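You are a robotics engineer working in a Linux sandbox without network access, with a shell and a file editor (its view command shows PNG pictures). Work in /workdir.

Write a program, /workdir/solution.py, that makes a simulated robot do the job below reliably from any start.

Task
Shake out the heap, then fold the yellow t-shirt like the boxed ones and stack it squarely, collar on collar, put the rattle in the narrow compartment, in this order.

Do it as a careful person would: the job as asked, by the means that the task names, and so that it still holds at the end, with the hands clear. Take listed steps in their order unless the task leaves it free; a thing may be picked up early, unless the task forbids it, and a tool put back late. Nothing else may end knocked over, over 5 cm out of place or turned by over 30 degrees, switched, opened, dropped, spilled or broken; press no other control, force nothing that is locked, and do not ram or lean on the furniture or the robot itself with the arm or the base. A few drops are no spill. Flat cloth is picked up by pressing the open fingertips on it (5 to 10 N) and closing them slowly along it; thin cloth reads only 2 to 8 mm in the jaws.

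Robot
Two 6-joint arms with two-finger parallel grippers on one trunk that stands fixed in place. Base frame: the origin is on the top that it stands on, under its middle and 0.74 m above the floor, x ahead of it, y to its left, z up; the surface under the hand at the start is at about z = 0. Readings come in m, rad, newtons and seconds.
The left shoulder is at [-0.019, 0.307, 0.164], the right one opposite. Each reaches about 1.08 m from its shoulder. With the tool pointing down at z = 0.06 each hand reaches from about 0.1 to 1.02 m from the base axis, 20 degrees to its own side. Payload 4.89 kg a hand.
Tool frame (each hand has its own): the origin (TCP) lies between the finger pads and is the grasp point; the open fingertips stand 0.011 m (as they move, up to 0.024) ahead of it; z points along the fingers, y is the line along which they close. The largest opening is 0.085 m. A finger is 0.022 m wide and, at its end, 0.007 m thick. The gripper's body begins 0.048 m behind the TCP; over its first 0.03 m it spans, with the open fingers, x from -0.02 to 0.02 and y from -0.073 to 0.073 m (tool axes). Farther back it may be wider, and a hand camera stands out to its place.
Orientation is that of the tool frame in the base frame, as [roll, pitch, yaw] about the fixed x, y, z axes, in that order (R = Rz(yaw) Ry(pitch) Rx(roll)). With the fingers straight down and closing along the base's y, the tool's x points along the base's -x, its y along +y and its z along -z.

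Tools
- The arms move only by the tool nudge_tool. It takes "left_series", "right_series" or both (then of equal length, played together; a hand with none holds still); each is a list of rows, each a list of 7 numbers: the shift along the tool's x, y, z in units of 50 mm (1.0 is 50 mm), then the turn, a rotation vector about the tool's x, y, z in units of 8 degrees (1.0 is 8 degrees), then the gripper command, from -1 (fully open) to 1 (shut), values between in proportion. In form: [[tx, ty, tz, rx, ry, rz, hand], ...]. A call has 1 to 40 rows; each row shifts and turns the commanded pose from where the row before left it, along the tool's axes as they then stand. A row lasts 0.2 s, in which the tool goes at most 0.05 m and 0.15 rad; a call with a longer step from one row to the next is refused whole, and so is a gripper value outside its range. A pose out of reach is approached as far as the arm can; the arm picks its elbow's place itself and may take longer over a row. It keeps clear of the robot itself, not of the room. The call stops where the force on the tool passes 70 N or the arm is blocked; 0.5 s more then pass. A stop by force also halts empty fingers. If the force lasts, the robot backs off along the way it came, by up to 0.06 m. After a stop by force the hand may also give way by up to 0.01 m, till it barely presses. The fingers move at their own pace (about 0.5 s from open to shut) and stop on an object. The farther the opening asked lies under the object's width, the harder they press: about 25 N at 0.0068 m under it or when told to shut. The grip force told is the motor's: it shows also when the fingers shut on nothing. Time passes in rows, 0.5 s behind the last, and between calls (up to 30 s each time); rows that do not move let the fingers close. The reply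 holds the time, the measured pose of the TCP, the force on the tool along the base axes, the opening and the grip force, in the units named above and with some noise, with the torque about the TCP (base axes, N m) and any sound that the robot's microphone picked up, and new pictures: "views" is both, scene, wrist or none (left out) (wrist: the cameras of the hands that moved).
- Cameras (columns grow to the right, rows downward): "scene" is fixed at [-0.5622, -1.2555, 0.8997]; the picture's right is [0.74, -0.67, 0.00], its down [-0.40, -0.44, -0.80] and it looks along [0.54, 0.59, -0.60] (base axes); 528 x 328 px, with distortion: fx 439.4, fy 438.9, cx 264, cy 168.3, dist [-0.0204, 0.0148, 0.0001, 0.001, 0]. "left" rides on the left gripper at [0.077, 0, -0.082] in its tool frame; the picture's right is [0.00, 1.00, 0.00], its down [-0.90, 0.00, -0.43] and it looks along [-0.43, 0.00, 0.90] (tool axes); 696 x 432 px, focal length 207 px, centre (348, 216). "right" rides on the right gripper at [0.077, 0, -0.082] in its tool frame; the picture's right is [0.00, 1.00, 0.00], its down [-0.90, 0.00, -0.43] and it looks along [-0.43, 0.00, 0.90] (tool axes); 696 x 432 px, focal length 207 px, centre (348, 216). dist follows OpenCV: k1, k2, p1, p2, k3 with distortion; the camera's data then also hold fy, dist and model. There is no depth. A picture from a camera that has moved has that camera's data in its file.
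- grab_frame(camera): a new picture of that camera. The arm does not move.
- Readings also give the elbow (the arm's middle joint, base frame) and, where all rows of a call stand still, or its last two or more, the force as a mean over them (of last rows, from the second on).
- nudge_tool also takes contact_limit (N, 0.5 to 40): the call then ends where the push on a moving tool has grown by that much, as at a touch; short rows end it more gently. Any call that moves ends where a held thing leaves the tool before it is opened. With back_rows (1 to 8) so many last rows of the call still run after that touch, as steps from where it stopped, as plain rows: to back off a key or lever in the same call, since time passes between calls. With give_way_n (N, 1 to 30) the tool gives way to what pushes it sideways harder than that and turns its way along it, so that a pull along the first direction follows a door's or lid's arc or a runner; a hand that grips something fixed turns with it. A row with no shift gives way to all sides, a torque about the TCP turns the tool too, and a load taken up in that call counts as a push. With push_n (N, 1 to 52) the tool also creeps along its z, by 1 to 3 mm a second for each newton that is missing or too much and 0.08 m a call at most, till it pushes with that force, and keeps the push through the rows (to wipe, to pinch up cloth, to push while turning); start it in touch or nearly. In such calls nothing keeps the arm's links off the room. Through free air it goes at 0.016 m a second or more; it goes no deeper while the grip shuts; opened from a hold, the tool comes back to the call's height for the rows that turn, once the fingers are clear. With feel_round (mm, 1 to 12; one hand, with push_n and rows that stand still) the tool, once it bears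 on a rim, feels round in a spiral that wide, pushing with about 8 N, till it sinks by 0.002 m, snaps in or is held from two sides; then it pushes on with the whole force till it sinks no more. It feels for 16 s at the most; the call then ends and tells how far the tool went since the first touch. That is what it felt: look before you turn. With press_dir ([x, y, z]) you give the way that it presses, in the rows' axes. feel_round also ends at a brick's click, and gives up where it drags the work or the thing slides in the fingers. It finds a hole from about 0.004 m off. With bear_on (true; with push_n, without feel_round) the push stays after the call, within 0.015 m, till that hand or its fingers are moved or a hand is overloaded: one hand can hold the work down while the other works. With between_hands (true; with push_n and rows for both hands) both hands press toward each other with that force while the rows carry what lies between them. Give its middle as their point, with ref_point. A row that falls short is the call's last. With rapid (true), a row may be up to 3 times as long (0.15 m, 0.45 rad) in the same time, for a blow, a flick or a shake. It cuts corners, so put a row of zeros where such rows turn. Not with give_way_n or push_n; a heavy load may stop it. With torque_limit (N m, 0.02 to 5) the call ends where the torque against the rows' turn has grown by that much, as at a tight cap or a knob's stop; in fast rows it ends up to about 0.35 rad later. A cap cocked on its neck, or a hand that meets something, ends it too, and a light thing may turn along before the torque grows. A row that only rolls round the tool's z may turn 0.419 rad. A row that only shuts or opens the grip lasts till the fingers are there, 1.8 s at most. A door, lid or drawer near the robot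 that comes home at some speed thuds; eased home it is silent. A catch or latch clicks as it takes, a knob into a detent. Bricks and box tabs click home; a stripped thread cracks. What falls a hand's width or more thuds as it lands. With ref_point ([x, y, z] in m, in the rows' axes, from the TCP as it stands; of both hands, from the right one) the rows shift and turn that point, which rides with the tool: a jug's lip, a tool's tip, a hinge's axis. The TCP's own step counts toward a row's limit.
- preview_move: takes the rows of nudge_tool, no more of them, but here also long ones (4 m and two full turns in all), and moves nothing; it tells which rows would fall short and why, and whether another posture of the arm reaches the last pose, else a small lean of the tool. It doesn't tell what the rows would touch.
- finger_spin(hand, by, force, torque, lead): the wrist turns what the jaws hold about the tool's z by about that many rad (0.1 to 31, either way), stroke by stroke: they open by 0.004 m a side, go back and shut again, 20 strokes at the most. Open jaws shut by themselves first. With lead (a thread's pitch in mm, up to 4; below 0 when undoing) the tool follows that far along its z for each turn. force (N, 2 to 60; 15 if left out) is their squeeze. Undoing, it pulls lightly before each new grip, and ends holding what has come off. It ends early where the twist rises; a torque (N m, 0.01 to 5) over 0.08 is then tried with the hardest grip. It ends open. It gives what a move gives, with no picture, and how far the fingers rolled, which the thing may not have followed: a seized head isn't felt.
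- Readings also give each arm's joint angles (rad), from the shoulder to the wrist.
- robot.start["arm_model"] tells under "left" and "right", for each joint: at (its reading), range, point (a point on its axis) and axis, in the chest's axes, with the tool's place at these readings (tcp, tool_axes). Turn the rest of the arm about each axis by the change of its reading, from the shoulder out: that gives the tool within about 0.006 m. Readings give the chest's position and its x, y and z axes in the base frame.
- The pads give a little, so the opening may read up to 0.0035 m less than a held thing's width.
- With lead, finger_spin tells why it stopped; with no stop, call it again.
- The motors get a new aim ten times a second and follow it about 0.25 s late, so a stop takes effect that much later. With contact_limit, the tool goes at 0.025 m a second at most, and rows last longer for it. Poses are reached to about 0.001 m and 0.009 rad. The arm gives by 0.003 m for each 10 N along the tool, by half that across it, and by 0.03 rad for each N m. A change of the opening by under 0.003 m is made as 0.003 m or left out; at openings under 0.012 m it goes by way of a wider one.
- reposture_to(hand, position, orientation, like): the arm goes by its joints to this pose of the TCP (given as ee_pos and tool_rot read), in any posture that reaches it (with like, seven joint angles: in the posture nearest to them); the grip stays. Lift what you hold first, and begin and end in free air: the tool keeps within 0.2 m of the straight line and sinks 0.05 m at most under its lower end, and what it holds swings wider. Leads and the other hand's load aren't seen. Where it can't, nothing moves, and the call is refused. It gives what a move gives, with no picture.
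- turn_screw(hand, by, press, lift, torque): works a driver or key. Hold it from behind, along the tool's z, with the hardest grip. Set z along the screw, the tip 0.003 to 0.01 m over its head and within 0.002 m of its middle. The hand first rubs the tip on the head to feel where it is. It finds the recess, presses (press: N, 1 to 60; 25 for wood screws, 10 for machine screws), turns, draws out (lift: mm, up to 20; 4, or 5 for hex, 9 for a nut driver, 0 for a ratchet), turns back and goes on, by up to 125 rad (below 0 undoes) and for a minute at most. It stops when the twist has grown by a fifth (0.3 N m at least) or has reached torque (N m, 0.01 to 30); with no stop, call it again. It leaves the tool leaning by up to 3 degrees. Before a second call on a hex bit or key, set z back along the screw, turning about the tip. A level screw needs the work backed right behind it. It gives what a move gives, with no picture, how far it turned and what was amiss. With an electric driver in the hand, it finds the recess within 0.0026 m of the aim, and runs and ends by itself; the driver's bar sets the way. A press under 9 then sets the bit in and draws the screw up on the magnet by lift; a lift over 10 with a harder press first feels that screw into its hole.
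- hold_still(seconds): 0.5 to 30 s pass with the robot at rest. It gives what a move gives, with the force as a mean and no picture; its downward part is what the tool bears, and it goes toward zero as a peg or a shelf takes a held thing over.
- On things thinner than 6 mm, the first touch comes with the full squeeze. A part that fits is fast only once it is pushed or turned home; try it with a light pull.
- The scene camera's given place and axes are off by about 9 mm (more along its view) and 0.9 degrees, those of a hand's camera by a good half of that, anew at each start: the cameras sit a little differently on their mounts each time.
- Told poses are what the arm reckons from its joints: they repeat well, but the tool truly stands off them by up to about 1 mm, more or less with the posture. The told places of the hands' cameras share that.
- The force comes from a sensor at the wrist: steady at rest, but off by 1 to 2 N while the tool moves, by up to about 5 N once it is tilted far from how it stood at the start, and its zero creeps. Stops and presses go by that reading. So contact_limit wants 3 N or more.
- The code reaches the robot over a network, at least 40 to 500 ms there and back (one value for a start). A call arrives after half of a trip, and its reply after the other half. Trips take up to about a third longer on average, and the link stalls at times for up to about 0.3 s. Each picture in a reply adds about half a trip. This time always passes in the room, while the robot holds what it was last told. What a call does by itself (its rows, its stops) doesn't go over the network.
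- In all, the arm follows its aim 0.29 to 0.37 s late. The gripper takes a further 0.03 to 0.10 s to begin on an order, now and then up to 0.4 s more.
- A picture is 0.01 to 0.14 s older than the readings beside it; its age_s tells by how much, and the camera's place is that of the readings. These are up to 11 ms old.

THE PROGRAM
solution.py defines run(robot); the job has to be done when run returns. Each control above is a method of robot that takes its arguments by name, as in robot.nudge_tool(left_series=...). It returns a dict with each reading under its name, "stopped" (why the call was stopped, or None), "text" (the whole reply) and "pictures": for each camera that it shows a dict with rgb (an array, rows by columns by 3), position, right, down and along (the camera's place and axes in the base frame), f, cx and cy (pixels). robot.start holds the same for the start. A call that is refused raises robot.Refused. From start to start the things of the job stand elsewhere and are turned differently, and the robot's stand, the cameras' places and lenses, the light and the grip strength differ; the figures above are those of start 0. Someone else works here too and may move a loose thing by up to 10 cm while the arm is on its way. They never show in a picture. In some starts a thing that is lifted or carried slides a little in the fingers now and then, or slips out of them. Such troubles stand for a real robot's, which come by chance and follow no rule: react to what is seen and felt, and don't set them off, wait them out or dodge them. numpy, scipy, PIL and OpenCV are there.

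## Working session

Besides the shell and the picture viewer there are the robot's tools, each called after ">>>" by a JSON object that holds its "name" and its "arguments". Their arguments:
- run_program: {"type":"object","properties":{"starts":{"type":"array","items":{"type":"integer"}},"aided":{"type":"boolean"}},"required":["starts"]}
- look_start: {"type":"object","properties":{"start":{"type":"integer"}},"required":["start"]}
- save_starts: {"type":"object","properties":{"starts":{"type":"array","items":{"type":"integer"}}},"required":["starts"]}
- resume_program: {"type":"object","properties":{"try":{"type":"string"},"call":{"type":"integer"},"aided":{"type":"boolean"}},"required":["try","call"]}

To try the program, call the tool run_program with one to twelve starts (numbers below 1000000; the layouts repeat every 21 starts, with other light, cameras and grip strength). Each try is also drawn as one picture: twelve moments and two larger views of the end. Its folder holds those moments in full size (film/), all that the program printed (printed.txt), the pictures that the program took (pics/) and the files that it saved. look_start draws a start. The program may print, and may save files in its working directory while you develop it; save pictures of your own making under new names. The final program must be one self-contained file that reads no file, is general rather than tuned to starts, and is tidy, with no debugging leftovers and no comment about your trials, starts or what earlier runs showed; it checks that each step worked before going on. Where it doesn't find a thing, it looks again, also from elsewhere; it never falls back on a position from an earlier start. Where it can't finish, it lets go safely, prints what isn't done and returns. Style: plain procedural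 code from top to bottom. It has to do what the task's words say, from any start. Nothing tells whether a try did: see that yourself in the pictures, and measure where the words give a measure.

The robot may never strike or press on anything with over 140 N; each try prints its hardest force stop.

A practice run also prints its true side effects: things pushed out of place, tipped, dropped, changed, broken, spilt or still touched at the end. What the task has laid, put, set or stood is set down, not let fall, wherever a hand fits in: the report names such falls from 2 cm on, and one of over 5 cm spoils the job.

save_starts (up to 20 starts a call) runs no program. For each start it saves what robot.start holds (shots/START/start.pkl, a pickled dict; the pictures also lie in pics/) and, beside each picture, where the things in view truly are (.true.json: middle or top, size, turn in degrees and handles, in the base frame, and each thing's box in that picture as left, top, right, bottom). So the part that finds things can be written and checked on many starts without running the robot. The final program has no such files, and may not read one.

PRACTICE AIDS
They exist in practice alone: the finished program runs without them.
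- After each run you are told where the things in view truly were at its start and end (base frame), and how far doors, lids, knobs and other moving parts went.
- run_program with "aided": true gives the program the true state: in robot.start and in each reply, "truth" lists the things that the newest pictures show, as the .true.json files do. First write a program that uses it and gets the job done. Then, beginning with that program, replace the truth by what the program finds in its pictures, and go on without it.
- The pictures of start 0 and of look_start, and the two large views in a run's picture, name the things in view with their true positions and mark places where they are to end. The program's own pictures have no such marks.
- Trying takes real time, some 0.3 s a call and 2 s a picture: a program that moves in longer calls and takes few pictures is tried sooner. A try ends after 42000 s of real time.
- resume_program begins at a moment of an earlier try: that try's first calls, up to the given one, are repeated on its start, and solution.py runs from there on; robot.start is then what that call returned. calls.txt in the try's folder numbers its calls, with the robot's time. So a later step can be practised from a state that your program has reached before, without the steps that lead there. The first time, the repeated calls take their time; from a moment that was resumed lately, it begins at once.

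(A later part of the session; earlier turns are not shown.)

```bash
cd /workdir && cat src/b_see.py
```

```text
# ---------------------------------------------------------------- pictures

def project(picture, points):
    ray = np.asarray(points, float) - picture["position"]
    depth = np.maximum(ray @ picture["along"], 1e-3)
    return np.stack([picture["cx"] + picture["f"] * (ray @ picture["right"]) / depth,
                     picture["cy"] + picture["f"] * (ray @ picture["down"]) / depth], -1)


def remounted(picture, error):
    """The picture with its camera shifted and turned by an error of the mount, given in the camera's axes."""
    axes = np.array([picture["right"], picture["down"], picture["along"]], float)
    right, down, ahead = turn(error[3:]).T @ axes
    return {**picture, "position": picture["position"] + error[:3] @ axes, "right": right, "down": down, "along": ahead}


def expected_marks(picture, hand):
    """Where the open fingers should show: the columns of their inner corners, then the rows of their tips."""
    tcp, axes = S["tool"][hand]
    corners = np.array([(x, side * WIDE / 2, 0.010) for x in (-0.011, 0.009) for side in (-1, 1)])
    pixels = project(picture, tcp + corners @ axes.T)
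    return np.r_[pixels[:2, 0], pixels[2:, 1]]


def finger_marks(rgb, expected):
    """Where the open fingers do show, or None if they don't stand out."""
    marks = np.zeros(4)
    for i, inward in enumerate((1, -1)):
        column, row = int(expected[i]) - 55, int(expected[i + 2]) - 45
        patch = rgb[row:row + 105, column:column + 110].max(2).astype(np.float32)[:, ::inward]
        patch = cv2.resize(patch, None, fx=4, fy=4, interpolation=cv2.INTER_LINEAR)
        dark, light = np.percentile(patch, 3), np.median(patch[:, -100:])
        finger = largest_part(patch < dark + 0.4 * (light - dark))
        if light < 1.6 * dark or not finger.any():
            return None
        top = np.flatnonzero(finger.any(1))[0]
        inner = np.flatnonzero(finger[top:top + 140].any(0))[-1] + 1
        marks[i], marks[i + 2] = column + 55 + inward * (inner / 4 - 55), row + top / 4
    return marks if abs(marks[2] - marks[3]) < 4 and np.abs(marks - expected).max() < 32 else None


def take_picture(hand):
    """A picture from an open hand. The fingers in it tell how the camera truly sits on its mount."""
    picture = dict(S["robot"].grab_frame(camera=hand)["pictures"][hand])
    marks = finger_marks(picture["rgb"], expected_marks(picture, hand))
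    if marks is not None:
        S["marks"][hand].append(marks)
    if S["marks"][hand]:
        seen, spread = np.median(S["marks"][hand], axis=0), np.repeat([0.004, 0.006], 3)
        error = least_squares(lambda e: np.r_[2 * (expected_marks(remounted(picture, e * spread), hand) - seen), e],
                              np.zeros(6), diff_step=1e-3).x
        picture = remounted(picture, error * spread)
    left, right, _, tip = expected_marks(picture, hand)
    row, column = np.indices(picture["rgb"].shape[:2])
    outside = np.maximum(np.maximum(left - column, column - right) - 25, 0)
    free = (row < tip - 5 + 0.55 * outside) | ((column > left + 5) & (column < right - 5) & (row < tip + 85))
    free = cv2.distanceTransform(np.pad(free, 1).astype(np.uint8), cv2.DIST_L2, 3)[1:-1, 1:-1]
    picture.update(free=np.clip((free - 1) / 15, 0, 1), cx=picture["cx"] - 0.5, cy=picture["cy"] - 0.5)
    return picture


def look_from(poses):
    travel(poses)
    return [take_picture(hand) for hand in poses]


def from_above(picture, image, area, z):
    """An image as it would show from straight above on the level z: rows run along x, columns along y."""
    x, y = np.meshgrid(np.arange(area[0], area[2], PIXEL), np.arange(area[1], area[3], PIXEL), indexing="ij")
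    pixels = project(picture, np.stack([x, y, np.full_like(x, z)], -1)).clip(-10, 5000).astype(np.float32)
    return cv2.remap(image.astype(np.float32), pixels[..., 0], pixels[..., 1], cv2.INTER_LINEAR)


def blend(pictures, images, area, z):
    """One view from above out of several; the camera that stands nearest over a place counts most."""
    total, weights = 0, 0
    x, y = np.meshgrid(np.arange(area[0], area[2], PIXEL), np.arange(area[1], area[3], PIXEL), indexing="ij")
    for picture, image in zip(pictures, images):
        off = np.hypot(x - picture["position"][0], y - picture["position"][1])
        weight = from_above(picture, picture["free"], area, z) * np.exp(-np.minimum(off, 0.8) / 0.04)
        total, weights = total + from_above(picture, image, area, z) * weight, weights + weight
    return total / (weights + 1e-20), weights > 1e-12


def log_colours(picture, blur=0.7):
    return np.moveaxis(np.log(cv2.GaussianBlur(picture["rgb"].astype(np.float32), (0, 0), blur) + 6), 2, 0)


def largest_part(mask):
    count, labels, stats, _ = cv2.connectedComponentsWithStats(mask.astype(np.uint8))
    return labels == 1 + stats[1:, 4].argmax() if count > 1 else np.zeros(mask.shape, bool)


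def opened(mask, size):
    return cv2.morphologyEx(mask.astype(np.uint8), cv2.MORPH_OPEN, np.ones((size, size), np.uint8)) > 0


def places(mask, area):
    return np.argwhere(mask) * PIXEL + area[:2]


def resample(points, step=0.003):
    """Even steps round a closed line, counterclockwise, and the outward normal at each."""
    if np.sum(points[:, 0] * np.roll(points[:, 1], -1) - points[:, 1] * np.roll(points[:, 0], -1)) < 0:
        points = points[::-1]
    closed = np.vstack([points, points[:1]])
    length = np.r_[0, np.cumsum(np.linalg.norm(np.diff(closed, axis=0), axis=1))]
    points = np.stack([np.interp(np.arange(0, length[-1], step), length, closed[:, k]) for k in (0, 1)], 1)
    tangent = np.roll(points, -1, 0) - np.roll(points, 1, 0)
    return points, np.c_[tangent[:, 1], -tangent[:, 0]] / (np.linalg.norm(tangent, axis=1, keepdims=True) + 1e-9)


def shape_of(mask, area):
    """The largest patch of a mask, holes filled: its mask, the points inside it, its outline and normals."""
    contours = cv2.findContours(largest_part(mask).astype(np.uint8), cv2.RETR_EXTERNAL, cv2.CHAIN_APPROX_NONE)[0]
    if not contours or len(contours[0]) < 20:
        return None
    filled = cv2.drawContours(np.zeros(mask.shape, np.uint8), contours, 0, 1, -1) > 0
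    line, normals = resample(gaussian_filter1d(contours[0][:, 0, ::-1] * PIXEL + area[:2], 1.2, axis=0, mode="wrap"))
    return {"mask": filled, "area": area, "inside": places(filled, area)[::7], "size": filled.sum() * PIXEL ** 2,
            "outline": line + normals * PIXEL / 2, "normals": normals}


def covers(shape, points):
    index = np.round((np.asarray(points) - shape["area"][:2]) / PIXEL).astype(int)
    index = np.clip(index, 0, np.array(shape["mask"].shape) - 1)
    return shape["mask"][index[..., 0], index[..., 1]]


def find_wall(picture):
    """The x at which the table meets the wall ahead: the sharpest straight drop in the wood's colour."""
    area = (0.58, -0.40, 0.86, 0.40)
    red, green, blue = log_colours(picture)
    warmth = from_above(picture, red - blue + 0.5 * green, area, 0.0)
    seen = from_above(picture, picture["free"], area, 0.0) > 0.5
    drop = np.ma.masked_array(warmth[:-4] - warmth[4:], ~(seen[:-4] & seen[4:]))
    drop = np.where(drop.count(1) > 60, np.ma.median(drop, axis=1).filled(0), 0)
    sharp = drop - gaussian_filter1d(drop, 8)
    return area[0] + (sharp.argmax() + 2) * PIXEL if sharp.max() > 0.02 else None


def yellowness(picture):
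    """About 0 on the table and 1 on the yellow cloth, whatever the light and the camera's cast."""
    red, green, blue = log_colours(picture)
    lit = (red > np.log(45)) & (picture["free"] > 0)
    tint = 2 * green - red - blue
    tint = tint - np.percentile(tint[lit & (red > np.median(red[lit]))], 35)
    core = largest_part(opened((tint > 0.35) & lit & (red > green), 3))
    return np.where(lit, tint / (np.median(tint[core]) if core.sum() > 100 else 0.5), 0).clip(-1, 1.2)


def find_cloth(pictures, z=0.005):
    """The yellow cloth as seen from above, or None; "whole" tells that all of its rim was in view."""
    area = (-0.10, -1.0, S["wall"] - 0.004, 0.56)
    yellow, seen = blend(pictures, [yellowness(picture) for picture in pictures], area, z)
    cloth = shape_of(opened(yellow > 0.55, 3), area)
    if cloth is None or cloth["size"] < 0.008:
        return None
    cloth["whole"] = seen[cv2.dilate(cloth["mask"].astype(np.uint8), np.ones((7, 7), np.uint8)) > 0].all()
    colours = [log_colours(picture) for picture in pictures]
    redness = blend(pictures, [red - green for red, green, _ in colours], area, z)[0]
    inner = opened(cv2.erode(cloth["mask"].astype(np.uint8), np.ones((7, 7), np.uint8)), 3)
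    cloth["print"] = places(opened(inner & (redness > np.median(redness[cloth["mask"]]) + 0.2), 2), area)
    return cloth


# ---------------------------------------------------------------- reading the shirt

# Half of a flat t-shirt's outline: u runs from the collar to the hem, v to the side; with each stretch's name and weight.
PATTERN = [(0.012, 0.0, "collar", 3), (0.009, 0.030, "collar", 3), (0.0, 0.050, "collar", 3),
           (0.011, 0.058, "shoulder", 2), (0.044, 0.133, "sleeve", 1.5), (0.075, 0.190, "sleeve", 1.5),
           (0.120, 0.245, "cuff", 1.5), (0.196, 0.187, "cuff", 1.5), (0.176, 0.153, "side", 0.7),
           (0.430, 0.154, "hem", 0.7), (0.430, 0.0, "hem", 0.7)]
LENGTH, HALF_WIDTH = PATTERN[-2][:2]
PRINT_AT = 0.145    # u of the print on the chest


def pattern():
    """The whole outline in even steps, with the normal, name and weight of each point."""
    half = np.array([corner[:2] for corner in PATTERN])
    points, normals = resample(np.vstack([half, half[-2:0:-1] * (1, -1)]))
    fine = np.vstack([np.linspace(a, b, 50, endpoint=False) for a, b in zip(half, half[1:])])
    stretch = cKDTree(fine).query(np.c_[points[:, 0], np.abs(points[:, 1])])[1] // 50
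    return points, normals, np.array([PATTERN[i][2] for i in stretch]), np.array([PATTERN[i][3] for i in stretch])


def on_shirt(shirt, u, v):
    return shirt["origin"] + np.multiply.outer(u, shirt["axis"]) + np.multiply.outer(v, across(shirt["axis"]))


def in_shirt(shirt, points):
    return (np.asarray(points) - shirt["origin"]) @ np.c_[shirt["axis"], across(shirt["axis"])]


def settle_pattern(cloth, shirt, points, normals, weights):
    """Slides the pattern onto the stretches of the outline near it; tells how well each of its points matches."""
    tree = cKDTree(np.c_[cloth["outline"], 0.012 * cloth["normals"]])
    for reach in (0.010, 0.008, 0.006, 0.005, 0.005, 0.004, 0.004, 0.004):
        here = on_shirt(shirt, *points.T)
        facing = on_shirt(shirt, *normals.T) - shirt["origin"]
        distance, nearest = tree.query(np.c_[here, 0.012 * facing])
        normal = cloth["normals"][nearest]
        gap = np.sum((cloth["outline"][nearest] - here) * normal, 1)
        weight = np.sqrt(weights) * np.exp(-0.25 * (distance / (reach + 0.003)) ** 2)
        centre = np.average(here, axis=0, weights=weight + 1e-9)
        arms = np.c_[normal, np.sum(across((here - centre).T).T * normal, 1)] * weight[:, None]
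        step = np.linalg.solve(arms.T @ arms + np.diag([0.3, 0.3, 0.003]), arms.T @ (gap * weight))
        swing = turn([0, 0, step[2]])[:2, :2]
        shirt = {"origin": centre + step[:2] + swing @ (shirt["origin"] - centre), "axis": swing @ shirt["axis"]}
    return shirt, np.exp(-0.5 * (distance / 0.008) ** 4)


def read_shirt(cloth):
    """Where the shirt's pattern fits the outline best, and how much of each of its stretches shows there."""
    points, normals, names, weights = pattern()
    rim, rim_normals = cloth["outline"], cloth["normals"]
    low, guesses = rim.min(0) - 0.5, []
    for angle in range(0, 360, 4):
        axes = np.array([along(angle), across(along(angle))])
        i, j = np.nonzero(normals @ axes @ rim_normals.T > 0.96)
        cell = ((rim[j] - (points @ axes)[i] - low) / 0.006).astype(int).clip(0, 299)
        votes = np.bincount(cell @ (300, 1), weights[i], 90000).reshape(300, 300)
        votes = cv2.GaussianBlur(votes, (0, 0), 0.9)
        peak = np.unravel_index(votes.argmax(), votes.shape)
        guesses.append((votes[peak], {"origin": low + (np.array(peak) + 0.5) * 0.006, "axis": axes[0]}))
    best = None
    flat = cv2.fillPoly(np.zeros((300, 300), np.uint8), [np.int32((points[:, ::-1] + 0.5) / 0.004)], 1)
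    flat = cv2.dilate(flat, np.ones((5, 5), np.uint8))
    for _, guess in sorted(guesses, key=lambda pair: -pair[0])[:24]:
        shirt, match = settle_pattern(cloth, guess, points, normals, weights)
        cell = ((in_shirt(shirt, cloth["inside"]) + 0.5) / 0.004).astype(int).clip(0, 299)
        shirt["astray"] = cloth["size"] * np.mean(flat[cell[:, 0], cell[:, 1]] == 0)
        shirt["score"] = 0.003 * match @ weights - 20 * shirt["astray"]
        shirt["shows"] = {name: [match[(names == name) & (points[:, 1] * side > 0)].mean() for side in (-1, 1)]
                          for name in set(names)}
        if best is None or shirt["score"] > best["score"]:
            best = shirt
    best["front_up"] = len(cloth["print"]) * PIXEL ** 2 > 0.00005
    return best


def shoulders_show(cloth, shirt):
    return min(shirt["shows"]["collar"]) > 0.3 and min(shirt["shows"]["shoulder"]) > 0.45 and shirt["score"] > 0.75 and cloth["size"] > 0.07


def flat_place(cloth, shirt):
    """The place of a shirt that lies open and flat, with its axis down the middle of the body; else None."""
    if cloth["size"] < 0.12 or not shoulders_show(cloth, shirt):
        return None
    lower_body = cloth["inside"][in_shirt(shirt, cloth["inside"])[:, 0] > 0.25]
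    shirt = {**shirt, "axis": unit(lower_body.mean(0) - shirt["origin"])}
    body = on_shirt(shirt, *np.meshgrid(np.linspace(0.07, LENGTH - 0.045, 20), np.linspace(-0.128, 0.128, 15)))
    u, v = in_shirt(shirt, cloth["outline"]).T
    sleeves = min(v[u < 0.22].max(), -v[u < 0.22].min()) > HALF_WIDTH + 0.015
    return shirt if covers(cloth, body).mean() > 0.99 and sleeves and u.min() > -0.012 else None


def find_hem(cloth):
    """A straight stretch of the outline between two corners that is as long as the hem, as a shirt's place; or None."""
    rim, best = cloth["outline"], (0.006, None)
    for angle in range(0, 360, 2) if cloth["size"] > 0.066 else ():
        axis = along(angle)
        depth, v = (rim @ axis).max() - rim @ axis, rim @ across(axis)
        widths = [np.ptp(v[np.abs(depth - inside) < 0.004]) for inside in (0.022, 0.05, 0.08)]
        middle = (v[depth < 0.022].min() + v[depth < 0.022].max()) / 2
        line = (np.abs(v - middle) < HALF_WIDTH - 0.03) & (cloth["normals"] @ axis > 0.3) & (depth < 0.06)
        fits = line.sum() > 70 and 0.275 < widths[0] < 0.325 and 0.235 < min(widths) and max(widths) < 0.335
        if fits and np.std(depth[line]) < best[0]:
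            origin = (np.median(rim[line] @ axis) - LENGTH) * axis + middle * across(axis)
            best = (np.std(depth[line]), {"origin": origin, "axis": axis, "width": widths[0]})
    return best[1]


def tip_of(cloth, point):
    """The place to pinch a tip of the outline, and the heading from it into the cloth."""
    distance = np.linalg.norm(cloth["inside"] - point, axis=1)
    place = cloth["inside"][distance < 0.037].mean(0)
    return place, heading(cloth["inside"][distance < 0.09].mean(0) - place)


def loose_ends(cloth):
    """The outline's tips, first those that stick out most and so have least of the cloth on them."""
    crowd = cKDTree(cloth["inside"]).query_ball_point(cloth["outline"], 0.045, return_length=True)
    ends = []
    for point in cloth["outline"][np.argsort(crowd)]:
        if all(np.linalg.norm(point - end) > 0.06 for end in ends):
            ends.append(point)
    return ends[:6]


def far_ends(cloth):
    rim = cloth["outline"]
    apart = np.linalg.norm(rim[:, None] - rim[None], axis=2)
    return rim[list(np.unravel_index(apart.argmax(), apart.shape))]


def rectangle(shape, axis):
    """A folded shirt as a rectangle: origin in the middle of one end, axis about as given, length and width."""
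    rim, normals = shape["outline"], shape["normals"]
    for _ in range(3):
        u, slopes = rim @ axis, []
        middle = np.abs(u - (u.min() + u.max()) / 2) < 0.36 * np.ptp(u)
        sides = [middle & (normals @ across(axis) * side > 0.8) for side in (-1, 1)]
        if min(side.sum() for side in sides) < 8:
            break
        slopes = [np.polyfit(u[side], rim[side] @ across(axis), 1)[0] for side in sides]
        axis = unit(axis + np.mean(slopes) * across(axis))
    u, v = rim @ axis, rim @ across(axis)
    low, high = [np.median(v[side]) for side in sides] if slopes else (v.min(), v.max())
    end = np.median(np.sort(u)[-int(0.6 * (high - low) / 0.003):])
    return {"origin": u.min() * axis + (low + high) / 2 * across(axis), "axis": axis,
            "length": end - u.min(), "width": high - low}


def is_neat(cloth, pack, length, width):
    """Whether the outline is a full rectangle of about this size, but for the shoulders, with nothing sticking out."""
    u, v = in_shirt(pack, cloth["outline"]).T
    core = np.meshgrid(np.linspace(0.055, pack["length"] - 0.018, 12), np.linspace(-1, 1, 12) * (pack["width"] / 2 - 0.015))
    return (abs(pack["length"] - length) < 0.024 and abs(pack["width"] - width) < 0.02 and covers(cloth, on_shirt(pack, *core)).all()
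            and np.abs(v).max() < pack["width"] / 2 + 0.014 and u.max() < pack["length"] + 0.014)


def faces_up(cloth, pack):
    """Whether the print shows where it does when the collar lies spread on top, in the middle."""
    if len(cloth["print"]) * PIXEL ** 2 < 0.001:
        return False
    u, v = in_shirt(pack, np.median(cloth["print"], axis=0))
    return abs(u - PRINT_AT) < 0.022 and abs(v) < 0.02


ROUNDING = 0.006    # the shaded rim of a boxed shirt, which does not show its colour


def find_pile(pictures):
    """The top shirt in the box, as a rectangle whose origin is at the collar, with its height; or None."""
    area = (-0.10, -1.05, 0.60, -0.40)
    colours = [log_colours(picture) for picture in pictures]
    redness = [(red - green).clip(0, 0.9) * (red > np.log(35)) for red, green, _ in colours]
    rough = shape_of(opened(blend(pictures, redness, area, 0.045)[0] > 0.6, 5), area)
    if rough is None or rough["size"] < 0.02:
        return None
    area = (*(rough["outline"].min(0) - 0.03), *(rough["outline"].max(0) + 0.03))
    levels = np.arange(0.015, 0.09, 0.002)
    unlike = [np.std([from_above(*pair, area, z) > 0.55 for pair in zip(pictures, redness)], axis=0).sum() for z in levels]
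    top = levels[np.argmin(gaussian_filter1d(unlike, 1))]
    shape = shape_of(opened(blend(pictures, redness, area, top)[0] > 0.5, 5), area)
    corners = cv2.boxPoints(cv2.minAreaRect(shape["outline"].astype(np.float32)))
    axis = unit(max(corners[1] - corners[0], corners[2] - corners[1], key=np.linalg.norm))
    u = shape["inside"] @ axis
    if np.sum(u < u.min() + 0.02) > np.sum(u > u.max() - 0.02):
        axis = -axis
    pile = rectangle(shape, axis)
    return {"origin": on_shirt(pile, -ROUNDING, 0.0), "axis": pile["axis"], "top": top + 0.01,
            "length": pile["length"] + 2 * ROUNDING, "width": pile["width"] + 2 * ROUNDING}


# ---------------------------------------------------------------- the rattle and its compartment

BALL, BALLS_APART = 0.031, 0.078


def find_compartment(picture, pile):
    """The free floor of the narrow compartment behind the pile: its middle, long axis and length; or None."""
    seed = on_shirt(pile, pile["length"] + 0.062, 0.0)
    area = (*(seed - 0.2), *(seed + 0.2))
    red, green, blue = [from_above(picture, colour, area, 0.004) for colour in log_colours(picture)]
    near = np.abs(in_shirt({**pile, "origin": seed}, places(np.ones(red.shape, bool), area))).reshape(*red.shape, 2)
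    sample = (near[..., 0] < 0.012) & (near[..., 1] < 0.07)
    off = [colour - np.median(colour[sample]) for colour in (red - blue, red - green, green)]
    floor = (np.abs(off[0]) < 0.16) & (np.abs(off[1]) < 0.1) & (off[2] > -0.7) & (near[..., 0] < 0.05)
    shape = shape_of(opened(floor & (from_above(picture, picture["free"], area, 0.004) > 0.2), 5), area)
    if shape is None:
        return None
    corners = cv2.boxPoints(cv2.minAreaRect(shape["outline"].astype(np.float32)))
    axis = unit(max(corners[1] - corners[0], corners[2] - corners[1], key=np.linalg.norm))
    u, v = (places(shape["mask"], area) @ np.c_[axis, across(axis)]).T
    counts, edges = np.histogram(u, np.arange(u.min(), u.max() + 0.006, 0.006))
    free = edges[np.flatnonzero(largest_part(counts[None] > 0.75 * np.percentile(counts, 75)))] + 0.003
    middle = free.mean() * axis + v[(u > free[0]) & (u < free[-1])].mean() * across(axis)
    fits = 0.13 < np.ptp(free) < 0.3 and 0.04 < counts.max() * PIXEL ** 2 / 0.006 < 0.1
    return {"middle": middle, "axis": axis, "length": np.ptp(free)} if fits else None


def ball_rays(picture, mask):
    """The direction to each round patch of a mask, and how far a ball that looks so large would be."""
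    disc = cv2.getStructuringElement(cv2.MORPH_ELLIPSE, (7, 7))
    patches = cv2.morphologyEx((mask & (picture["free"] > 0)).astype(np.uint8), cv2.MORPH_OPEN, disc)
    _, _, stats, centres = cv2.connectedComponentsWithStats(patches)
    rays = []
    for (_, _, width, height, size), (column, row) in zip(stats[1:], centres[1:]):
        ray = picture["along"] + ((column - picture["cx"]) * np.array(picture["right"])
                                  + (row - picture["cy"]) * np.array(picture["down"])) / picture["f"]
        if size > 30 and size > 0.5 * width * height and ray[2] < -0.2:
            rays.append((unit(ray), picture["f"] * BALL * np.linalg.norm(ray) ** 1.5 / np.sqrt(size * 4 / np.pi)))
    return rays


def find_rattle(picture):
    """The rattle's middle (x, y, z) and long axis, from its red and its blue ball; or None."""
    red, green, blue = log_colours(picture)
    rosy, warm = [tint - np.median(tint[picture["free"] > 0]) for tint in (red + blue - 2 * green, red - green)]
    best = (0.85, None)
    for red_ray, red_range in ball_rays(picture, (rosy > 0.25) & (warm > 0.15) & (red > np.log(45))):
        for blue_ray, blue_range in ball_rays(picture, (warm < -0.25) & (green > np.log(35))):
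            camera = np.array(picture["position"])
            drop = BALLS_APART / (np.linalg.norm(red_ray / red_ray[2] - blue_ray / blue_ray[2]) + 1e-6)
            z = camera[2] - drop
            if not -0.02 < z < 0.13:
                continue
            level = z if z > 0.055 else BALL / 2
            ends = [camera + ray * (level - camera[2]) / ray[2] for ray in (red_ray, blue_ray)]
            misfit = 10 * abs(z - level) + sum(abs(np.log(np.linalg.norm(end - camera) / far))
                                               for end, far in zip(ends, (red_range, blue_range)))
            if misfit < best[0]:
                best = (misfit, {"middle": (ends[0] + ends[1]) / 2, "axis": unit((ends[1] - ends[0])[:2])})
    return best[1]
```

```bash
cd /workdir && cat src/c_do.py
```

```text
# ---------------------------------------------------------------- looking for things

OVER_MIDDLE = {hand: at((0.43, MIDDLE + 0.14 * SIDE[hand]), 0.29, -90 * SIDE[hand], (0, 0), WIDE) for hand in HANDS}
OVER_SIDES = {"left": at((0.43, 0.27), 0.29, 0, (0, 0), WIDE), "right": at((0.46, -0.62), 0.29, 0, (0, 0), WIDE)}


def look_at(place, height=0.22):
    """A picture from right over a place, by the hand on its side."""
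    hand = "left" if place[1] > MIDDLE + 0.12 else "right"
    for yaw in (0, -90 * SIDE[hand]):
        pose = at(np.minimum(place + 0.02 * along(yaw), (S["wall"] - 0.12, 0.36)), height, yaw, -6 * along(yaw), WIDE)
        if route({hand: pose}):
            return look_from({hand: pose})
    return []


def see_cloth(pictures=None, z=0.005):
    """Looks for the yellow cloth, from more and more places till all of it is in view."""
    pictures = pictures or look_from(OVER_MIDDLE)
    cloth = find_cloth(pictures, z)
    if cloth is None:
        pictures += look_from(OVER_SIDES) + look_from(OVER_MIDDLE)
        cloth = find_cloth(pictures, z)
    if cloth is None:
        raise Trouble("the yellow shirt is not in sight")
    if not cloth["whole"]:
        cloth = find_cloth(pictures + look_at(cloth["inside"].mean(0), 0.29), z) or cloth
    return cloth


def see_pile():
    place = np.array([0.22, -0.74])
    for _ in range(3):
        pictures = []
        for shift in (-0.06, 0.06):
            pictures += look_from({"right": at(place + (0.09, shift), 0.25, 0, (-20, 0), WIDE)})
        pile = find_pile(pictures)
        if pile is None:
            place = place + (0.08, 0.08)
            continue
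        return pile
    raise Trouble("the boxed shirts are not in sight")


# ---------------------------------------------------------------- pinching cloth

PRESS = -0.003      # where the fingertips are sent to press on cloth


def yaws_for(hand, closing, swing=0.0):
    """The yaws that close along a heading, first the one that turns the camera away from the other hand."""
    best = -45 * SIDE[hand] - swing
    first = best + wrap(closing - 90 - best, 180)
    return [first, first - 180 * np.sign(first - best or 1)]


def first_clear(plans):
    """Of several plans, each with "spots" to go down on and a "path" to follow from there, one that is clear."""
    best = None
    for plan in plans:
        hover = {hand: spot + at(z=0.025, xy=0, yaw=0, lean=0, grip=0, pace=0) for hand, spot in plan["spots"].items()}
        down = {hand: [np.r_[spot[:7], 0.013]] for hand, spot in plan["spots"].items()}
        found = route(hover, chain(down, plan["path"]))
        if found and (best is None or found[1] > best["room"] + 0.002):
            best = {**plan, "way": chain(found[0], down), "room": found[1]}
        if best and best["room"] > 0.008:
            break
    if best is None:
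        raise Blocked("no clear way to take hold of the cloth")
    return best


def press(plan):
    """Brings the open fingertips down on the plan's spots, till they press gently."""
    move(plan["way"])
    for _ in range(3):
        push = {hand: S["force"][hand][2] for hand in plan["spots"]}
        wrong = {hand: [at(z=S["pose"][hand][2] + (force - 8) * 0.0004)] for hand, force in push.items()
                 if not 2.5 < force < 17}
        if not wrong:
            return
        move(wrong)


def closing(plan):
    """The rows that close the pressing fingers along the cloth; "drift" moves a hand on meanwhile."""
    path = {}
    for hand in plan["spots"]:
        pose, drift = S["pose"][hand], np.asarray(plan.get("drift", {}).get(hand, (0.0, 0.0)))
        path[hand] = [at(pose[:2] + drift * i / 4, pose[2] + 0.0006 * i, pose[3] + 0.7 * (i % 2), grip=pose[6] * (1 - i / 4))
                      for i in range(1, 5)] + [at(z=pose[2] + 0.006)]
    return path


def holding(hands):
    return all(S["width"][hand] > 0.0012 for hand in hands)


def letting_go(place, z, sweep=(0.0, 0.0)):
    """Opens the fingers over a place; a sweep brushes the edge that they held flat."""
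    return [at(place + np.multiply(sweep, part), z + rise, grip=opening)
            for part, rise, opening in ((0, 0.003, 0.02), (0.5, 0.005, 0.03), (1, 0.006, 0.035))] + [at(z=z + 0.02), at(z=0.13)]


def shaking(hands, z):
    return {hand: [at(z=height, pace=0.14) for height in (z + 0.11, z + 0.11, z, z) * 2] for hand in hands}


# ---------------------------------------------------------------- shaking out

def hanging(hand, yaw):
    return at((0.35, MIDDLE + 0.25 * SIDE[hand]), 0.46, yaw)


def drawing_out(hand, yaw):
    """Lays what hangs from one hand on the table, drawn out toward that hand's side."""
    side = SIDE[hand]
    end = np.array([0.42, MIDDLE + 0.24 * side])
    return [at((0.325, MIDDLE - 0.19 * side), 0.44, yaw), at(end - (0, 0.06 * side), 0.03), at(end, 0.008), *letting_go(end, 0.008)]


def set_down():
    """Lays down what the hands still hold and leaves them open and clear. Tells the way it trails, if one hand drew it out."""
    S["pose"].update({hand: measured_pose(hand) for hand in HANDS})
    holders = [hand for hand in HANDS if S["squeeze"][hand] > 3 and holding([hand])]
    if len(holders) == 1 and S["pose"][holders[0]][2] > 0.15:
        hand, other = holders[0], HANDS[holders[0] == "left"]
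        for yaw in (S["pose"][hand][3], 0):
            path = chain({other: [at(z=max(S["pose"][other][2], 0.13), grip=WIDE), REST[other]]},
                         {hand: [at(z=max(S["pose"][hand][2], 0.25)), at((0.35, MIDDLE + 0.25 * SIDE[hand]), 0.3, yaw, (0, 0)),
                                 hanging(hand, yaw)] + drawing_out(hand, yaw)})
            if clearance(path) > 0.002:
                move(path)
                return (0, -SIDE[hand])
    if holders:
        move({hand: [at(z=0.018, pace=0.01 if S["pose"][hand][2] < 0.15 else 0.047)] for hand in holders}, contact_limit=6.0)
    move({hand: [at(grip=max(S["pose"][hand][6], 0.04)), at(z=max(S["pose"][hand][2], 0.13))] for hand in HANDS})
    return None


def floor_at(place):
    """The height of what cloth lies on at a place: the table or the pile. None near the box's walls."""
    pile = S["pile"]
    u, v = in_shirt(pile, place)
    if 0.035 < u < pile["length"] - 0.035 and abs(v) < pile["width"] / 2 - 0.03:
        return pile["top"]
    return 0.0 if u < -0.06 or abs(v) > pile["width"] / 2 + 0.08 else None


def shake_by_one_end(cloth, trail):
    """Lifts the cloth by a loose end, shakes it, and draws it out along the table. Tells the way it trails.

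    What hung lowest and so trails the last time is a corner of the shirt, and the end to take.
    """
    def plans():
        ends = loose_ends(cloth)
        if trail is None:
            ends[:3] = sorted(ends[:3], key=lambda end: np.linalg.norm(end - (0.35, MIDDLE)))
        else:
            ends.sort(key=lambda end: -end @ trail)
        for place, inward in [tip_of(cloth, end) for end in ends] + [(cloth["inside"].mean(0), 90.0)]:
            floor = floor_at(place)
            for hand in () if floor is None else HANDS[::-1] if place[1] < 0.05 else HANDS:
                swing = wrap(-165 * SIDE[hand] - inward)
                for yaw in sorted(yaws_for(hand, inward + 90), key=lambda yaw: abs(wrap(yaw + swing))):
                    held = wrap(yaw + swing + 90 * SIDE[hand]) - 90 * SIDE[hand]
                    lift = [at(z=floor + 0.03), at(((place[0] + 0.70) / 3, place[1] - 0.08 * SIDE[hand]), 0.28, (yaw + held) / 2),
                            hanging(hand, held)]
                    yield {"spots": {hand: at(place, floor + PRESS, yaw, (0, 0), 0.045)}, "hand": hand, "lift": lift, "held": held,
                           "path": chain({hand: lift}, shaking([hand], 0.46), {hand: drawing_out(hand, held)})}

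    plan = first_clear(plans())
    hand = plan["hand"]
    press(plan)
    move(chain(closing(plan), {hand: plan["lift"]}))
    if not holding([hand]):
        raise Trouble("the pinch came up empty")
    move(shaking([hand], 0.46), rapid=True)
    move({hand: drawing_out(hand, plan["held"])})
    return (0, -SIDE[hand])


def side_by_side(x, apart, z, yaws, lean=0.0, pace=0.047):
    return {hand: [at((x, MIDDLE + SIDE[hand] * apart / 2), z, yaws[hand], (lean, 0), pace=pace)] for hand in HANDS}


def shake_by_two(grips, hang, way_for, longest=None, margin=0.125, sweep=0.0):
    """Lifts the cloth by two grips (place, closing heading, opening), shakes it and lays it down. Tells the way it trails.

    It is laid away from the robot (way 1), up to a margin from the wall, or toward the robot (way -1).
    With longest, the hands first part by up to that much, till they feel the cloth taut between them.
    """
    def shake_and_lay(way, apart, yaws, lean):
        far = min(S["wall"], 0.73) - margin
        first, last = (0.175, far) if way > 0 else (far + 0.03 + 0.0006 * lean, 0.245 if apart < 0.33 else 0.30)
        down = side_by_side(last, apart, 0.007, yaws, pace=0.028)
        return (chain(side_by_side(0.31, apart, hang, yaws), shaking(HANDS, hang), side_by_side(first, apart, hang, yaws, lean)),
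                chain(side_by_side(last - 0.05 * way, apart, 0.03, yaws), down,
                      {hand: letting_go(down[hand][0][:2], 0.007, (way * sweep, 0)) for hand in HANDS}))

    def plans():
        for left, right in sorted((grips, grips[::-1]), key=lambda pair: pair[1][0][1] - pair[0][0][1]):
            grip, line = {"left": left, "right": right}, left[0] - right[0]
            swing, middle = wrap(90 - heading(line)), (left[0] + right[0]) / 2
            if abs(swing) > 115:
                continue
            way = way_for(swing)
            apart = min(np.linalg.norm(line) + 0.003, 0.50)
            options = {hand: yaws_for(hand, grip[hand][1], swing) for hand in HANDS}
            for pick, splay in (((0, 0), 0), ((0, 0), 9), ((0, 1), 0), ((1, 0), 0)):
                yaw = {hand: options[hand][k] for hand, k in zip(HANDS, pick)}
                spots = {hand: at(grip[hand][0], PRESS, yaw[hand], SIDE[hand] * splay * unit(line), grip[hand][2]) for hand in HANDS}
                held = {hand: yaw[hand] + swing for hand in HANDS}
                halfway = {hand: [at(z=0.025), at((middle + (0.31, MIDDLE)) / 2 + SIDE[hand] * apart / 2 * along(90 - swing / 2),
                                                  0.6 * hang, held[hand] - swing / 2)] for hand in HANDS}
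                lift = chain(halfway, side_by_side(0.31, apart, hang, held))
                for lean in (-22, -32, -42) if way > 0 else (0, 25, 40, 52):
                    yield {"spots": spots, "lift": lift, "held": held, "way_to_lay": way, "lean": lean, "apart": apart,
                           "path": chain(lift, *shake_and_lay(way, max(apart, (longest or 0) - 0.06), held, lean))}

    plan = first_clear(plans())
    apart = plan["apart"]
    press(plan)
    move(chain(closing(plan), plan["lift"]))
    if longest and holding(HANDS):
        move(side_by_side(0.31, longest, hang, plan["held"], pace=0.004), contact_limit=3.0)
        apart = np.linalg.norm(S["pose"]["left"][:2] - S["pose"]["right"][:2]) - 0.016
    for path, rapid in zip(shake_and_lay(plan["way_to_lay"], apart, plan["held"], plan["lean"]), (True, False)):
        if not holding(HANDS):
            raise Trouble("a hand lost the cloth")
        move(path, rapid=rapid)
    return (-plan["way_to_lay"], 0)


def shake_by_far_ends(cloth):
    grips = [(place, inward + 90, 0.045) for place, inward in (tip_of(cloth, end) for end in far_ends(cloth))]
    return shake_by_two(grips, 0.32, lambda swing: -1, longest=0.54)


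def edge_grips(cloth, shirt, edge, half_apart, inward):
    """Two grips just inside the edge that runs across the shirt at about u = edge."""
    rim, grips = in_shirt(shirt, cloth["outline"]), []
    for v in (-half_apart, half_apart):
        beside = rim[(np.abs(rim[:, 1] - v) < 0.004) & (np.abs(rim[:, 0] - edge) < 0.03), 0]
        if not len(beside):
            raise Blocked("the edge is not in the open")
        u = inward * ((inward * beside).min() + 0.0205)
        grips.append((on_shirt(shirt, u, v), heading(shirt["axis"]), 0.035))
    return grips


def shake_by_shoulders(cloth, shirt):
    """Lays the shirt on its other side: collar and sleeves droop toward the side that was under, and so end up spread."""
    return shake_by_two(edge_grips(cloth, shirt, 0.045, 0.135, 1), 0.40,
                        lambda swing: np.sign(along(heading(shirt["axis"]) + swing)[0]), sweep=0.025)


def shake_by_hem(cloth, hem):
    return shake_by_two(edge_grips(cloth, hem, LENGTH, hem["width"] / 2 - 0.018, -1), 0.45, lambda swing: 1, margin=0.10)


def holds_for(cloth, shirt, trail, done):
    """What the shirt can be shaken by now, the best first. Holds that keep failing give way to a fresh beginning."""
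    hem, by_edges = find_hem(cloth), len(done) >= 5 and set(done[-5:]) <= {"shoulders", "hem"}
    tired = by_edges or (hem and done[-2:] == ["shoulders"] * 2)
    if shoulders_show(cloth, shirt) and (not tired or (shirt["front_up"] and done[-6:] != ["shoulders"] * 6)):
        yield "shoulders", lambda: shake_by_shoulders(cloth, shirt)
    if hem and not by_edges and done[-2:] != ["hem"] * 2:
        yield "hem", lambda: shake_by_hem(cloth, hem)
    drawn_out = np.linalg.norm(np.subtract(*far_ends(cloth))) > 0.39
    if done[-1:] == ["one end"] and trail is not None and (drawn_out or done[-3:] == ["one end"] * 3):
        yield "far ends", lambda: shake_by_far_ends(cloth)
    yield "one end", lambda: shake_by_one_end(cloth, trail)


def shake_out(cloth):
    """Shakes the shirt till it lies open and flat on its front. Tells its outline and place then."""
    done, trail, shirt = [], None, read_shirt(cloth)
    while S["shakes left"] > 0:
        S["shakes left"] -= 1
        for name, shake in holds_for(cloth, shirt, trail, done):
            try:
                trail = shake()
            except Blocked:
                continue
            except Trouble as trouble:
                print("Trying again:", trouble)
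                trail, name = set_down(), "one end"
            done.append(name)
            break
        cloth = see_cloth()
        shirt = read_shirt(cloth)
        if not shirt["front_up"] and flat_place(cloth, shirt):
            return cloth, flat_place(cloth, shirt)
    raise Trouble("the shirt would not lie flat")


# ---------------------------------------------------------------- folding

def carry_edge(grips, inward, course):
    """Pinches an edge at two grips (where the outer finger stands, opening) and takes both along a course.

    The course is made for each grip from the place that the fingers shut on: (place, height, part of the tilt, opening).
    Tells whether both pinches held; if not, the edge is put back.
    """
    def plans():
        for tilt in (30, 15, 0, -12):
            for left, right in sorted((grips, grips[::-1]), key=lambda pair: pair[1][0][1] - pair[0][0][1]):
                grip, line = {"left": left, "right": right}, left[0] - right[0]
                splay = unit(across(inward) * (across(inward) @ line)) * max(0, 0.20 - np.linalg.norm(line)) * 110
                options = {hand: yaws_for(hand, heading(inward), wrap(90 - heading(line)) / 2) for hand in HANDS}
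                path = {hand: [at(place, z, None, -SIDE[hand] * splay - inward * tilt * part, opening, 0.04)
                               for place, z, part, opening in course(grip[hand][0] + inward * grip[hand][1])]
                        for hand in HANDS}
                for pick in ((0, 0), (0, 1), (1, 0)):
                    yield {"spots": {hand: at(grip[hand][0] + inward * grip[hand][1] / 2, PRESS, options[hand][k],
                                              -SIDE[hand] * splay, grip[hand][1]) for hand, k in zip(HANDS, pick)},
                           "drift": {hand: inward * grip[hand][1] / 2 for hand in HANDS}, "path": path}

    plan = first_clear(plans())
    press(plan)
    move(chain(closing(plan), {hand: plan["path"][hand][:1] for hand in HANDS}))
    if holding(HANDS):
        move({hand: plan["path"][hand][1:] for hand in HANDS})
        return True
    move({hand: [at(spot[:2], 0.01, None, spot[4:6])] + letting_go(spot[:2], 0.01) for hand, spot in plan["spots"].items()})
    return False


def fold_over(grips, inward, crease, landing, sweep):
    """Turns an edge over about a crease, lets go, and brushes the end of the flap flat."""
    def course(held):
        radius = (crease - held) @ inward
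        end = held + inward * 2 * radius
        return [(held + inward * radius * (1 - np.cos(np.pi * part)),
                 0.008 + 0.7 * radius * np.sin(np.pi * part) + (landing - 0.008) * part, part, 0)
                for part in np.linspace(0, 1, 7)[1:]] + [
            (end, landing, 1, 0.016), (end + inward * 0.006, landing, 0, 0.024),
            (end + inward * (0.006 + sweep) / 2, landing, 0, 0.024), (end + inward * sweep, landing, 0, 0.024), (None, 0.13, 0, 0.024)]

    return carry_edge(grips, inward, course)


def fold_side(cloth, shirt, side, crease):
    """Folds one side in, sleeve and all. Tells the outline and the shirt's place afterwards."""
    for _ in range(3):
        rim, grips = in_shirt(shirt, cloth["outline"]) * (1, side), []
        for stretch in (np.abs(rim[:, 0] - 0.125) < 0.02, np.abs(rim[:, 0] - (rim[rim[:, 1] > crease, 0].max() - 0.03)) < 0.008):
            u, v = rim[stretch][rim[stretch, 1].argmax()]
            inset, opening = (0.008, 0.032) if v > 0.18 else (0.003, 0.028)
            grips.append((on_shirt(shirt, u, side * (v - inset)), opening))
            if v < crease + 0.035:
                raise Trouble("a side would not stay folded")
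        fold_over(grips, -side * across(shirt["axis"]), on_shirt(shirt, 0.0, side * crease), 0.012, 0.05)
        stays = rim[:, 1] < crease - 0.03
        points, normals = rim[stays] * (1, side), in_shirt(shirt, shirt["origin"] + cloth["normals"][stays])
        cloth = see_cloth()
        shirt, match = settle_pattern(cloth, shirt, points, normals, np.ones(len(points)))
        if match.mean() < 0.7:
            raise Trouble("the shirt was pulled out of shape")
        if (side * in_shirt(shirt, cloth["outline"])[:, 1]).max() < crease + 0.022:
            return cloth, shirt
    raise Trouble("a side would not fold")


def see_pack(place, axis, z=0.012):
    """The outline of the folded shirt, seen from right over it, and its rectangle."""
    cloth = see_cloth(look_at(place), z)
    return cloth, rectangle(cloth, axis)


def end_grips(cloth, pack, inset):
    """Two grips on the end that lies opposite the collar."""
    rim = in_shirt(pack, cloth["outline"])
    return [(on_shirt(pack, rim[np.abs(rim[:, 1] - v) < 0.005, 0].max() - inset, v), 0.035) for v in (-0.062, 0.062)]


def fold_hem(cloth, strip, pile):
    """Folds the hem up to the shoulders. Tells the outline and its rectangle afterwards."""
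    crease = pile["length"] - 0.004
    for _ in range(3):
        if not is_neat(cloth, strip, LENGTH - 0.012, pile["width"] - 0.006):
            raise Trouble("the sides are not folded neatly")
        if fold_over(end_grips(cloth, strip, 0.004), -strip["axis"], on_shirt(strip, crease, 0.0), 0.028, 0.04):
            return see_pack(on_shirt(strip, crease / 2, 0.0), strip["axis"])
        cloth = see_cloth()
        strip = rectangle(cloth, strip["axis"])
    raise Trouble("the hem would not be picked up")


def turn_over(cloth, pack, pile):
    """Lifts the folded shirt by its fold till it hangs, and lays it on its other side. Tells outline and rectangle afterwards."""
    back, hang = pack["axis"], pack["length"] - 0.02

    def course(held):
        stand = held + back * (0.02 + hang)
        end = stand - back * (hang + abs(stand[0] - np.clip(stand[0], 0.24, S["wall"] - 0.11)))
        return [(held + back * 0.01, 0.035, 0, 0), (end + back * hang, hang + 0.035, 0, 0), (None, None, 0, 0),
                (end + back * (hang - 0.02), hang, 0, 0), (end + back * 0.04, 0.045, 1, 0), (end, 0.016, 1, 0),
                (end, 0.02, 1, 0.016), (end - back * 0.004, 0.024, 1, 0.03), (end - back * 0.03, 0.04, 1, 0.03), (None, 0.13, 0, 0.03)]

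    for _ in range(3):
        if not is_neat(cloth, pack, pile["length"] - 0.008, pile["width"]):
            raise Trouble("the hem is not folded neatly")
        if carry_edge(end_grips(cloth, pack, -0.005), -back, course):
            return see_pack((S["pose"]["left"][:2] + S["pose"]["right"][:2]) / 2 + 0.13 * back, -back)
        cloth, pack = see_pack(cloth["inside"].mean(0), back)
    raise Trouble("the folded shirt would not be picked up")


def fold_like(pile, cloth, shirt):
    """Folds the shirt, which lies on its front, to the size of the boxed ones and turns its front up. Tells its rectangle."""
    for side in (1, -1):
        cloth, shirt = fold_side(cloth, shirt, side, pile["width"] / 2 - 0.004)
    cloth, pack = fold_hem(cloth, rectangle(cloth, shirt["axis"]), pile)
    cloth, pack = turn_over(cloth, pack, pile)
    if not is_neat(cloth, pack, pile["length"], pile["width"]) or not faces_up(cloth, pack):
        raise Trouble("the folded shirt did not turn over neatly")
    return pack


# ---------------------------------------------------------------- stacking

PIVOT = 0.135       # a folded shirt that is pulled sideways by its fold swings about a point this far behind it
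BITE = 0.011        # how far inside the fold the fingertips hold it
LOW = 0.014         # held no higher than this, it stays flat while it swings


def towing_course(pack, pile):
    """The hand's (place, heading of the shirt, height) on the way along the table, round to face the box, and onto the pile."""
    here, facing = on_shirt(pack, pack["length"] - BITE - PIVOT, 0.0), heading(pack["axis"])
    ahead = on_shirt(pile, -min(0.23, S["wall"] - 0.125 - pile["origin"][0]), 0.0)
    goal = on_shirt(pile, (pile["length"] + pack["length"]) / 2 - BITE - PIVOT - 0.023, 0.0)
    stops = [(ahead + (-0.01, 0.27), LOW)] * bool(here[1] > ahead[1] + 0.37)
    stops += [(ahead, LOW), (ahead + 0.005 * pile["axis"], LOW)]
    stops += [(place, pile["top"] + 0.033) for place in (ahead + 0.025 * pile["axis"], goal)]
    course = [(here, facing, LOW)]
    for place, z in stops:
        swing = wrap(heading(place - here) - facing)
        if abs(swing) > 0.5:
            course += [(here, facing + part, LOW) for part in np.linspace(0, swing, int(abs(swing) / 15) + 2)[1:]]
        here, facing = place, facing + swing
        course.append((here, facing, z))
    return [(place + PIVOT * along(way), way, z) for place, way, z in course]


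def tow(pack, pile):
    """Takes the folded shirt by the middle of its fold, draws it onto the pile and lets go there."""
    course, opening, tilt = towing_course(pack, pile), 0.055, 35
    slant, start, swing, ahead, top = np.radians(tilt), course[0][1], course[-1][1] - course[0][1], pile["axis"], pile["top"]
    end = course[-1][0] + 0.017 * ahead
    leave = [at(end + 0.008 * ahead, top + 0.016, pace=0.02), at(end, top + 0.009), at(z=top + 0.014, grip=0.016),
             at(end + 0.003 * ahead, top + 0.018, grip=0.03), at(end + 0.03 * ahead, top + 0.028, pace=0.015), at(z=0.15)]

    def plans():
        for yaw in yaws_for("right", start, swing / 2):
            for lean, aside in ((35, 0), (35, 12), (30, 22), (20, 30)):
                path = [at(place, z, yaw + way - start, -tilt * along(way), pace=0.04) for place, way, z in course]
                for point in path:
                    point[4] = max(point[4], -200 * (S["wall"] - 0.09 - point[0]))
                axes = leaning(-across(ahead) * aside) @ tool_frame(at(0, 0, yaw + swing, -ahead * lean))[1]
                path[-1][3:6] = np.hstack(attitude(axes, yaw + swing))
                spot = at(on_shirt(pack, pack["length"] + 0.004 - np.cos(slant) * opening / 2, 0.0),
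                          PRESS + np.sin(slant) * (opening / 2 + 0.007) - 0.003, yaw, -tilt * pack["axis"], opening)
                yield {"spots": {"right": spot}, "course": path, "path": {"right": path + leave}}

    plan = first_clear(plans())
    press(plan)
    pose = S["pose"]["right"]
    shut = np.r_[course[0][0], pose[2] - np.sin(slant) * opening / 2 + 0.003]
    move({"right": [at(pose[:2] + (shut - pose[:3])[:2] * i / 4, pose[2] + (shut[2] - pose[2]) * i / 4,
                       pose[3] + 0.7 * (i % 2), grip=opening * (1 - i / 4)) for i in range(1, 5)]
          + [at(z=shut[2] + 0.003), plan["course"][0]]})
    for path in (plan["course"][1:-2], plan["course"][-2:] + leave):
        if not holding(["right"]):
            raise Trouble("the folded shirt is not in the fingers")
        move({"right": path})


def stack(pack, pile):
    """Stacks the folded shirt on the pile. Where it gets away from the fingers on the open table, it is taken again."""
    middle, axis = on_shirt(pack, pack["length"] / 2, 0.0), pack["axis"]
    for _ in range(4):
        cloth, pack = see_pack(middle, axis)
        if not is_neat(cloth, pack, pile["length"], pile["width"]) or cloth["inside"][:, 1].mean() < pile["origin"][1] + 0.15:
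            break
        try:
            return tow(pack, pile)
        except Blocked:
            raise
        except Trouble as trouble:
            print("Trying again:", trouble)
            axis = -unit(S["pose"]["right"][4:6])
            middle = S["pose"]["right"][:2] - 0.11 * axis
            set_down()
    raise Trouble("the folded shirt did not get to the pile")


def see_stack(pile):
    """The yellow cloth in the box, and whether it lies on the pile neatly, edge on edge and collar on collar."""
    view = at(on_shirt(pile, pile["length"] / 2, 0.0) + (0.10, 0), 0.22, 0, (-20, 0), WIDE)
    cloth = see_cloth(look_from({"right": view}), pile["top"] + 0.012)
    pack = rectangle(cloth, pile["axis"])
    u, v = np.meshgrid((0.0, 1.0), (-0.5, 0.5))
    these, those = [on_shirt(shape, u * shape["length"], v * shape["width"]) for shape in (pack, pile)]
    square = np.abs(in_shirt(pile, these) - in_shirt(pile, those)).max() < 0.024
    return cloth, square and is_neat(cloth, pack, pile["length"], pile["width"]) and faces_up(cloth, pack)


def put_shirt_away(cloth):
    S["pile"], S["shakes left"] = see_pile(), 26
    cloth = see_cloth(look_at(cloth["inside"].mean(0)))
    while S["shakes left"] > 0:
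        try:
            pack = fold_like(S["pile"], *shake_out(cloth))
            S["pile"] = see_pile()
            stack(pack, S["pile"])
            cloth, neat = see_stack(S["pile"])
            if neat:
                return
            print("Starting over: the shirt does not lie neatly on the pile")
        except Trouble as trouble:
            print("Starting over:", trouble)
            set_down()
            cloth = see_cloth()
    raise Trouble("the shirt would not come out neat")
```

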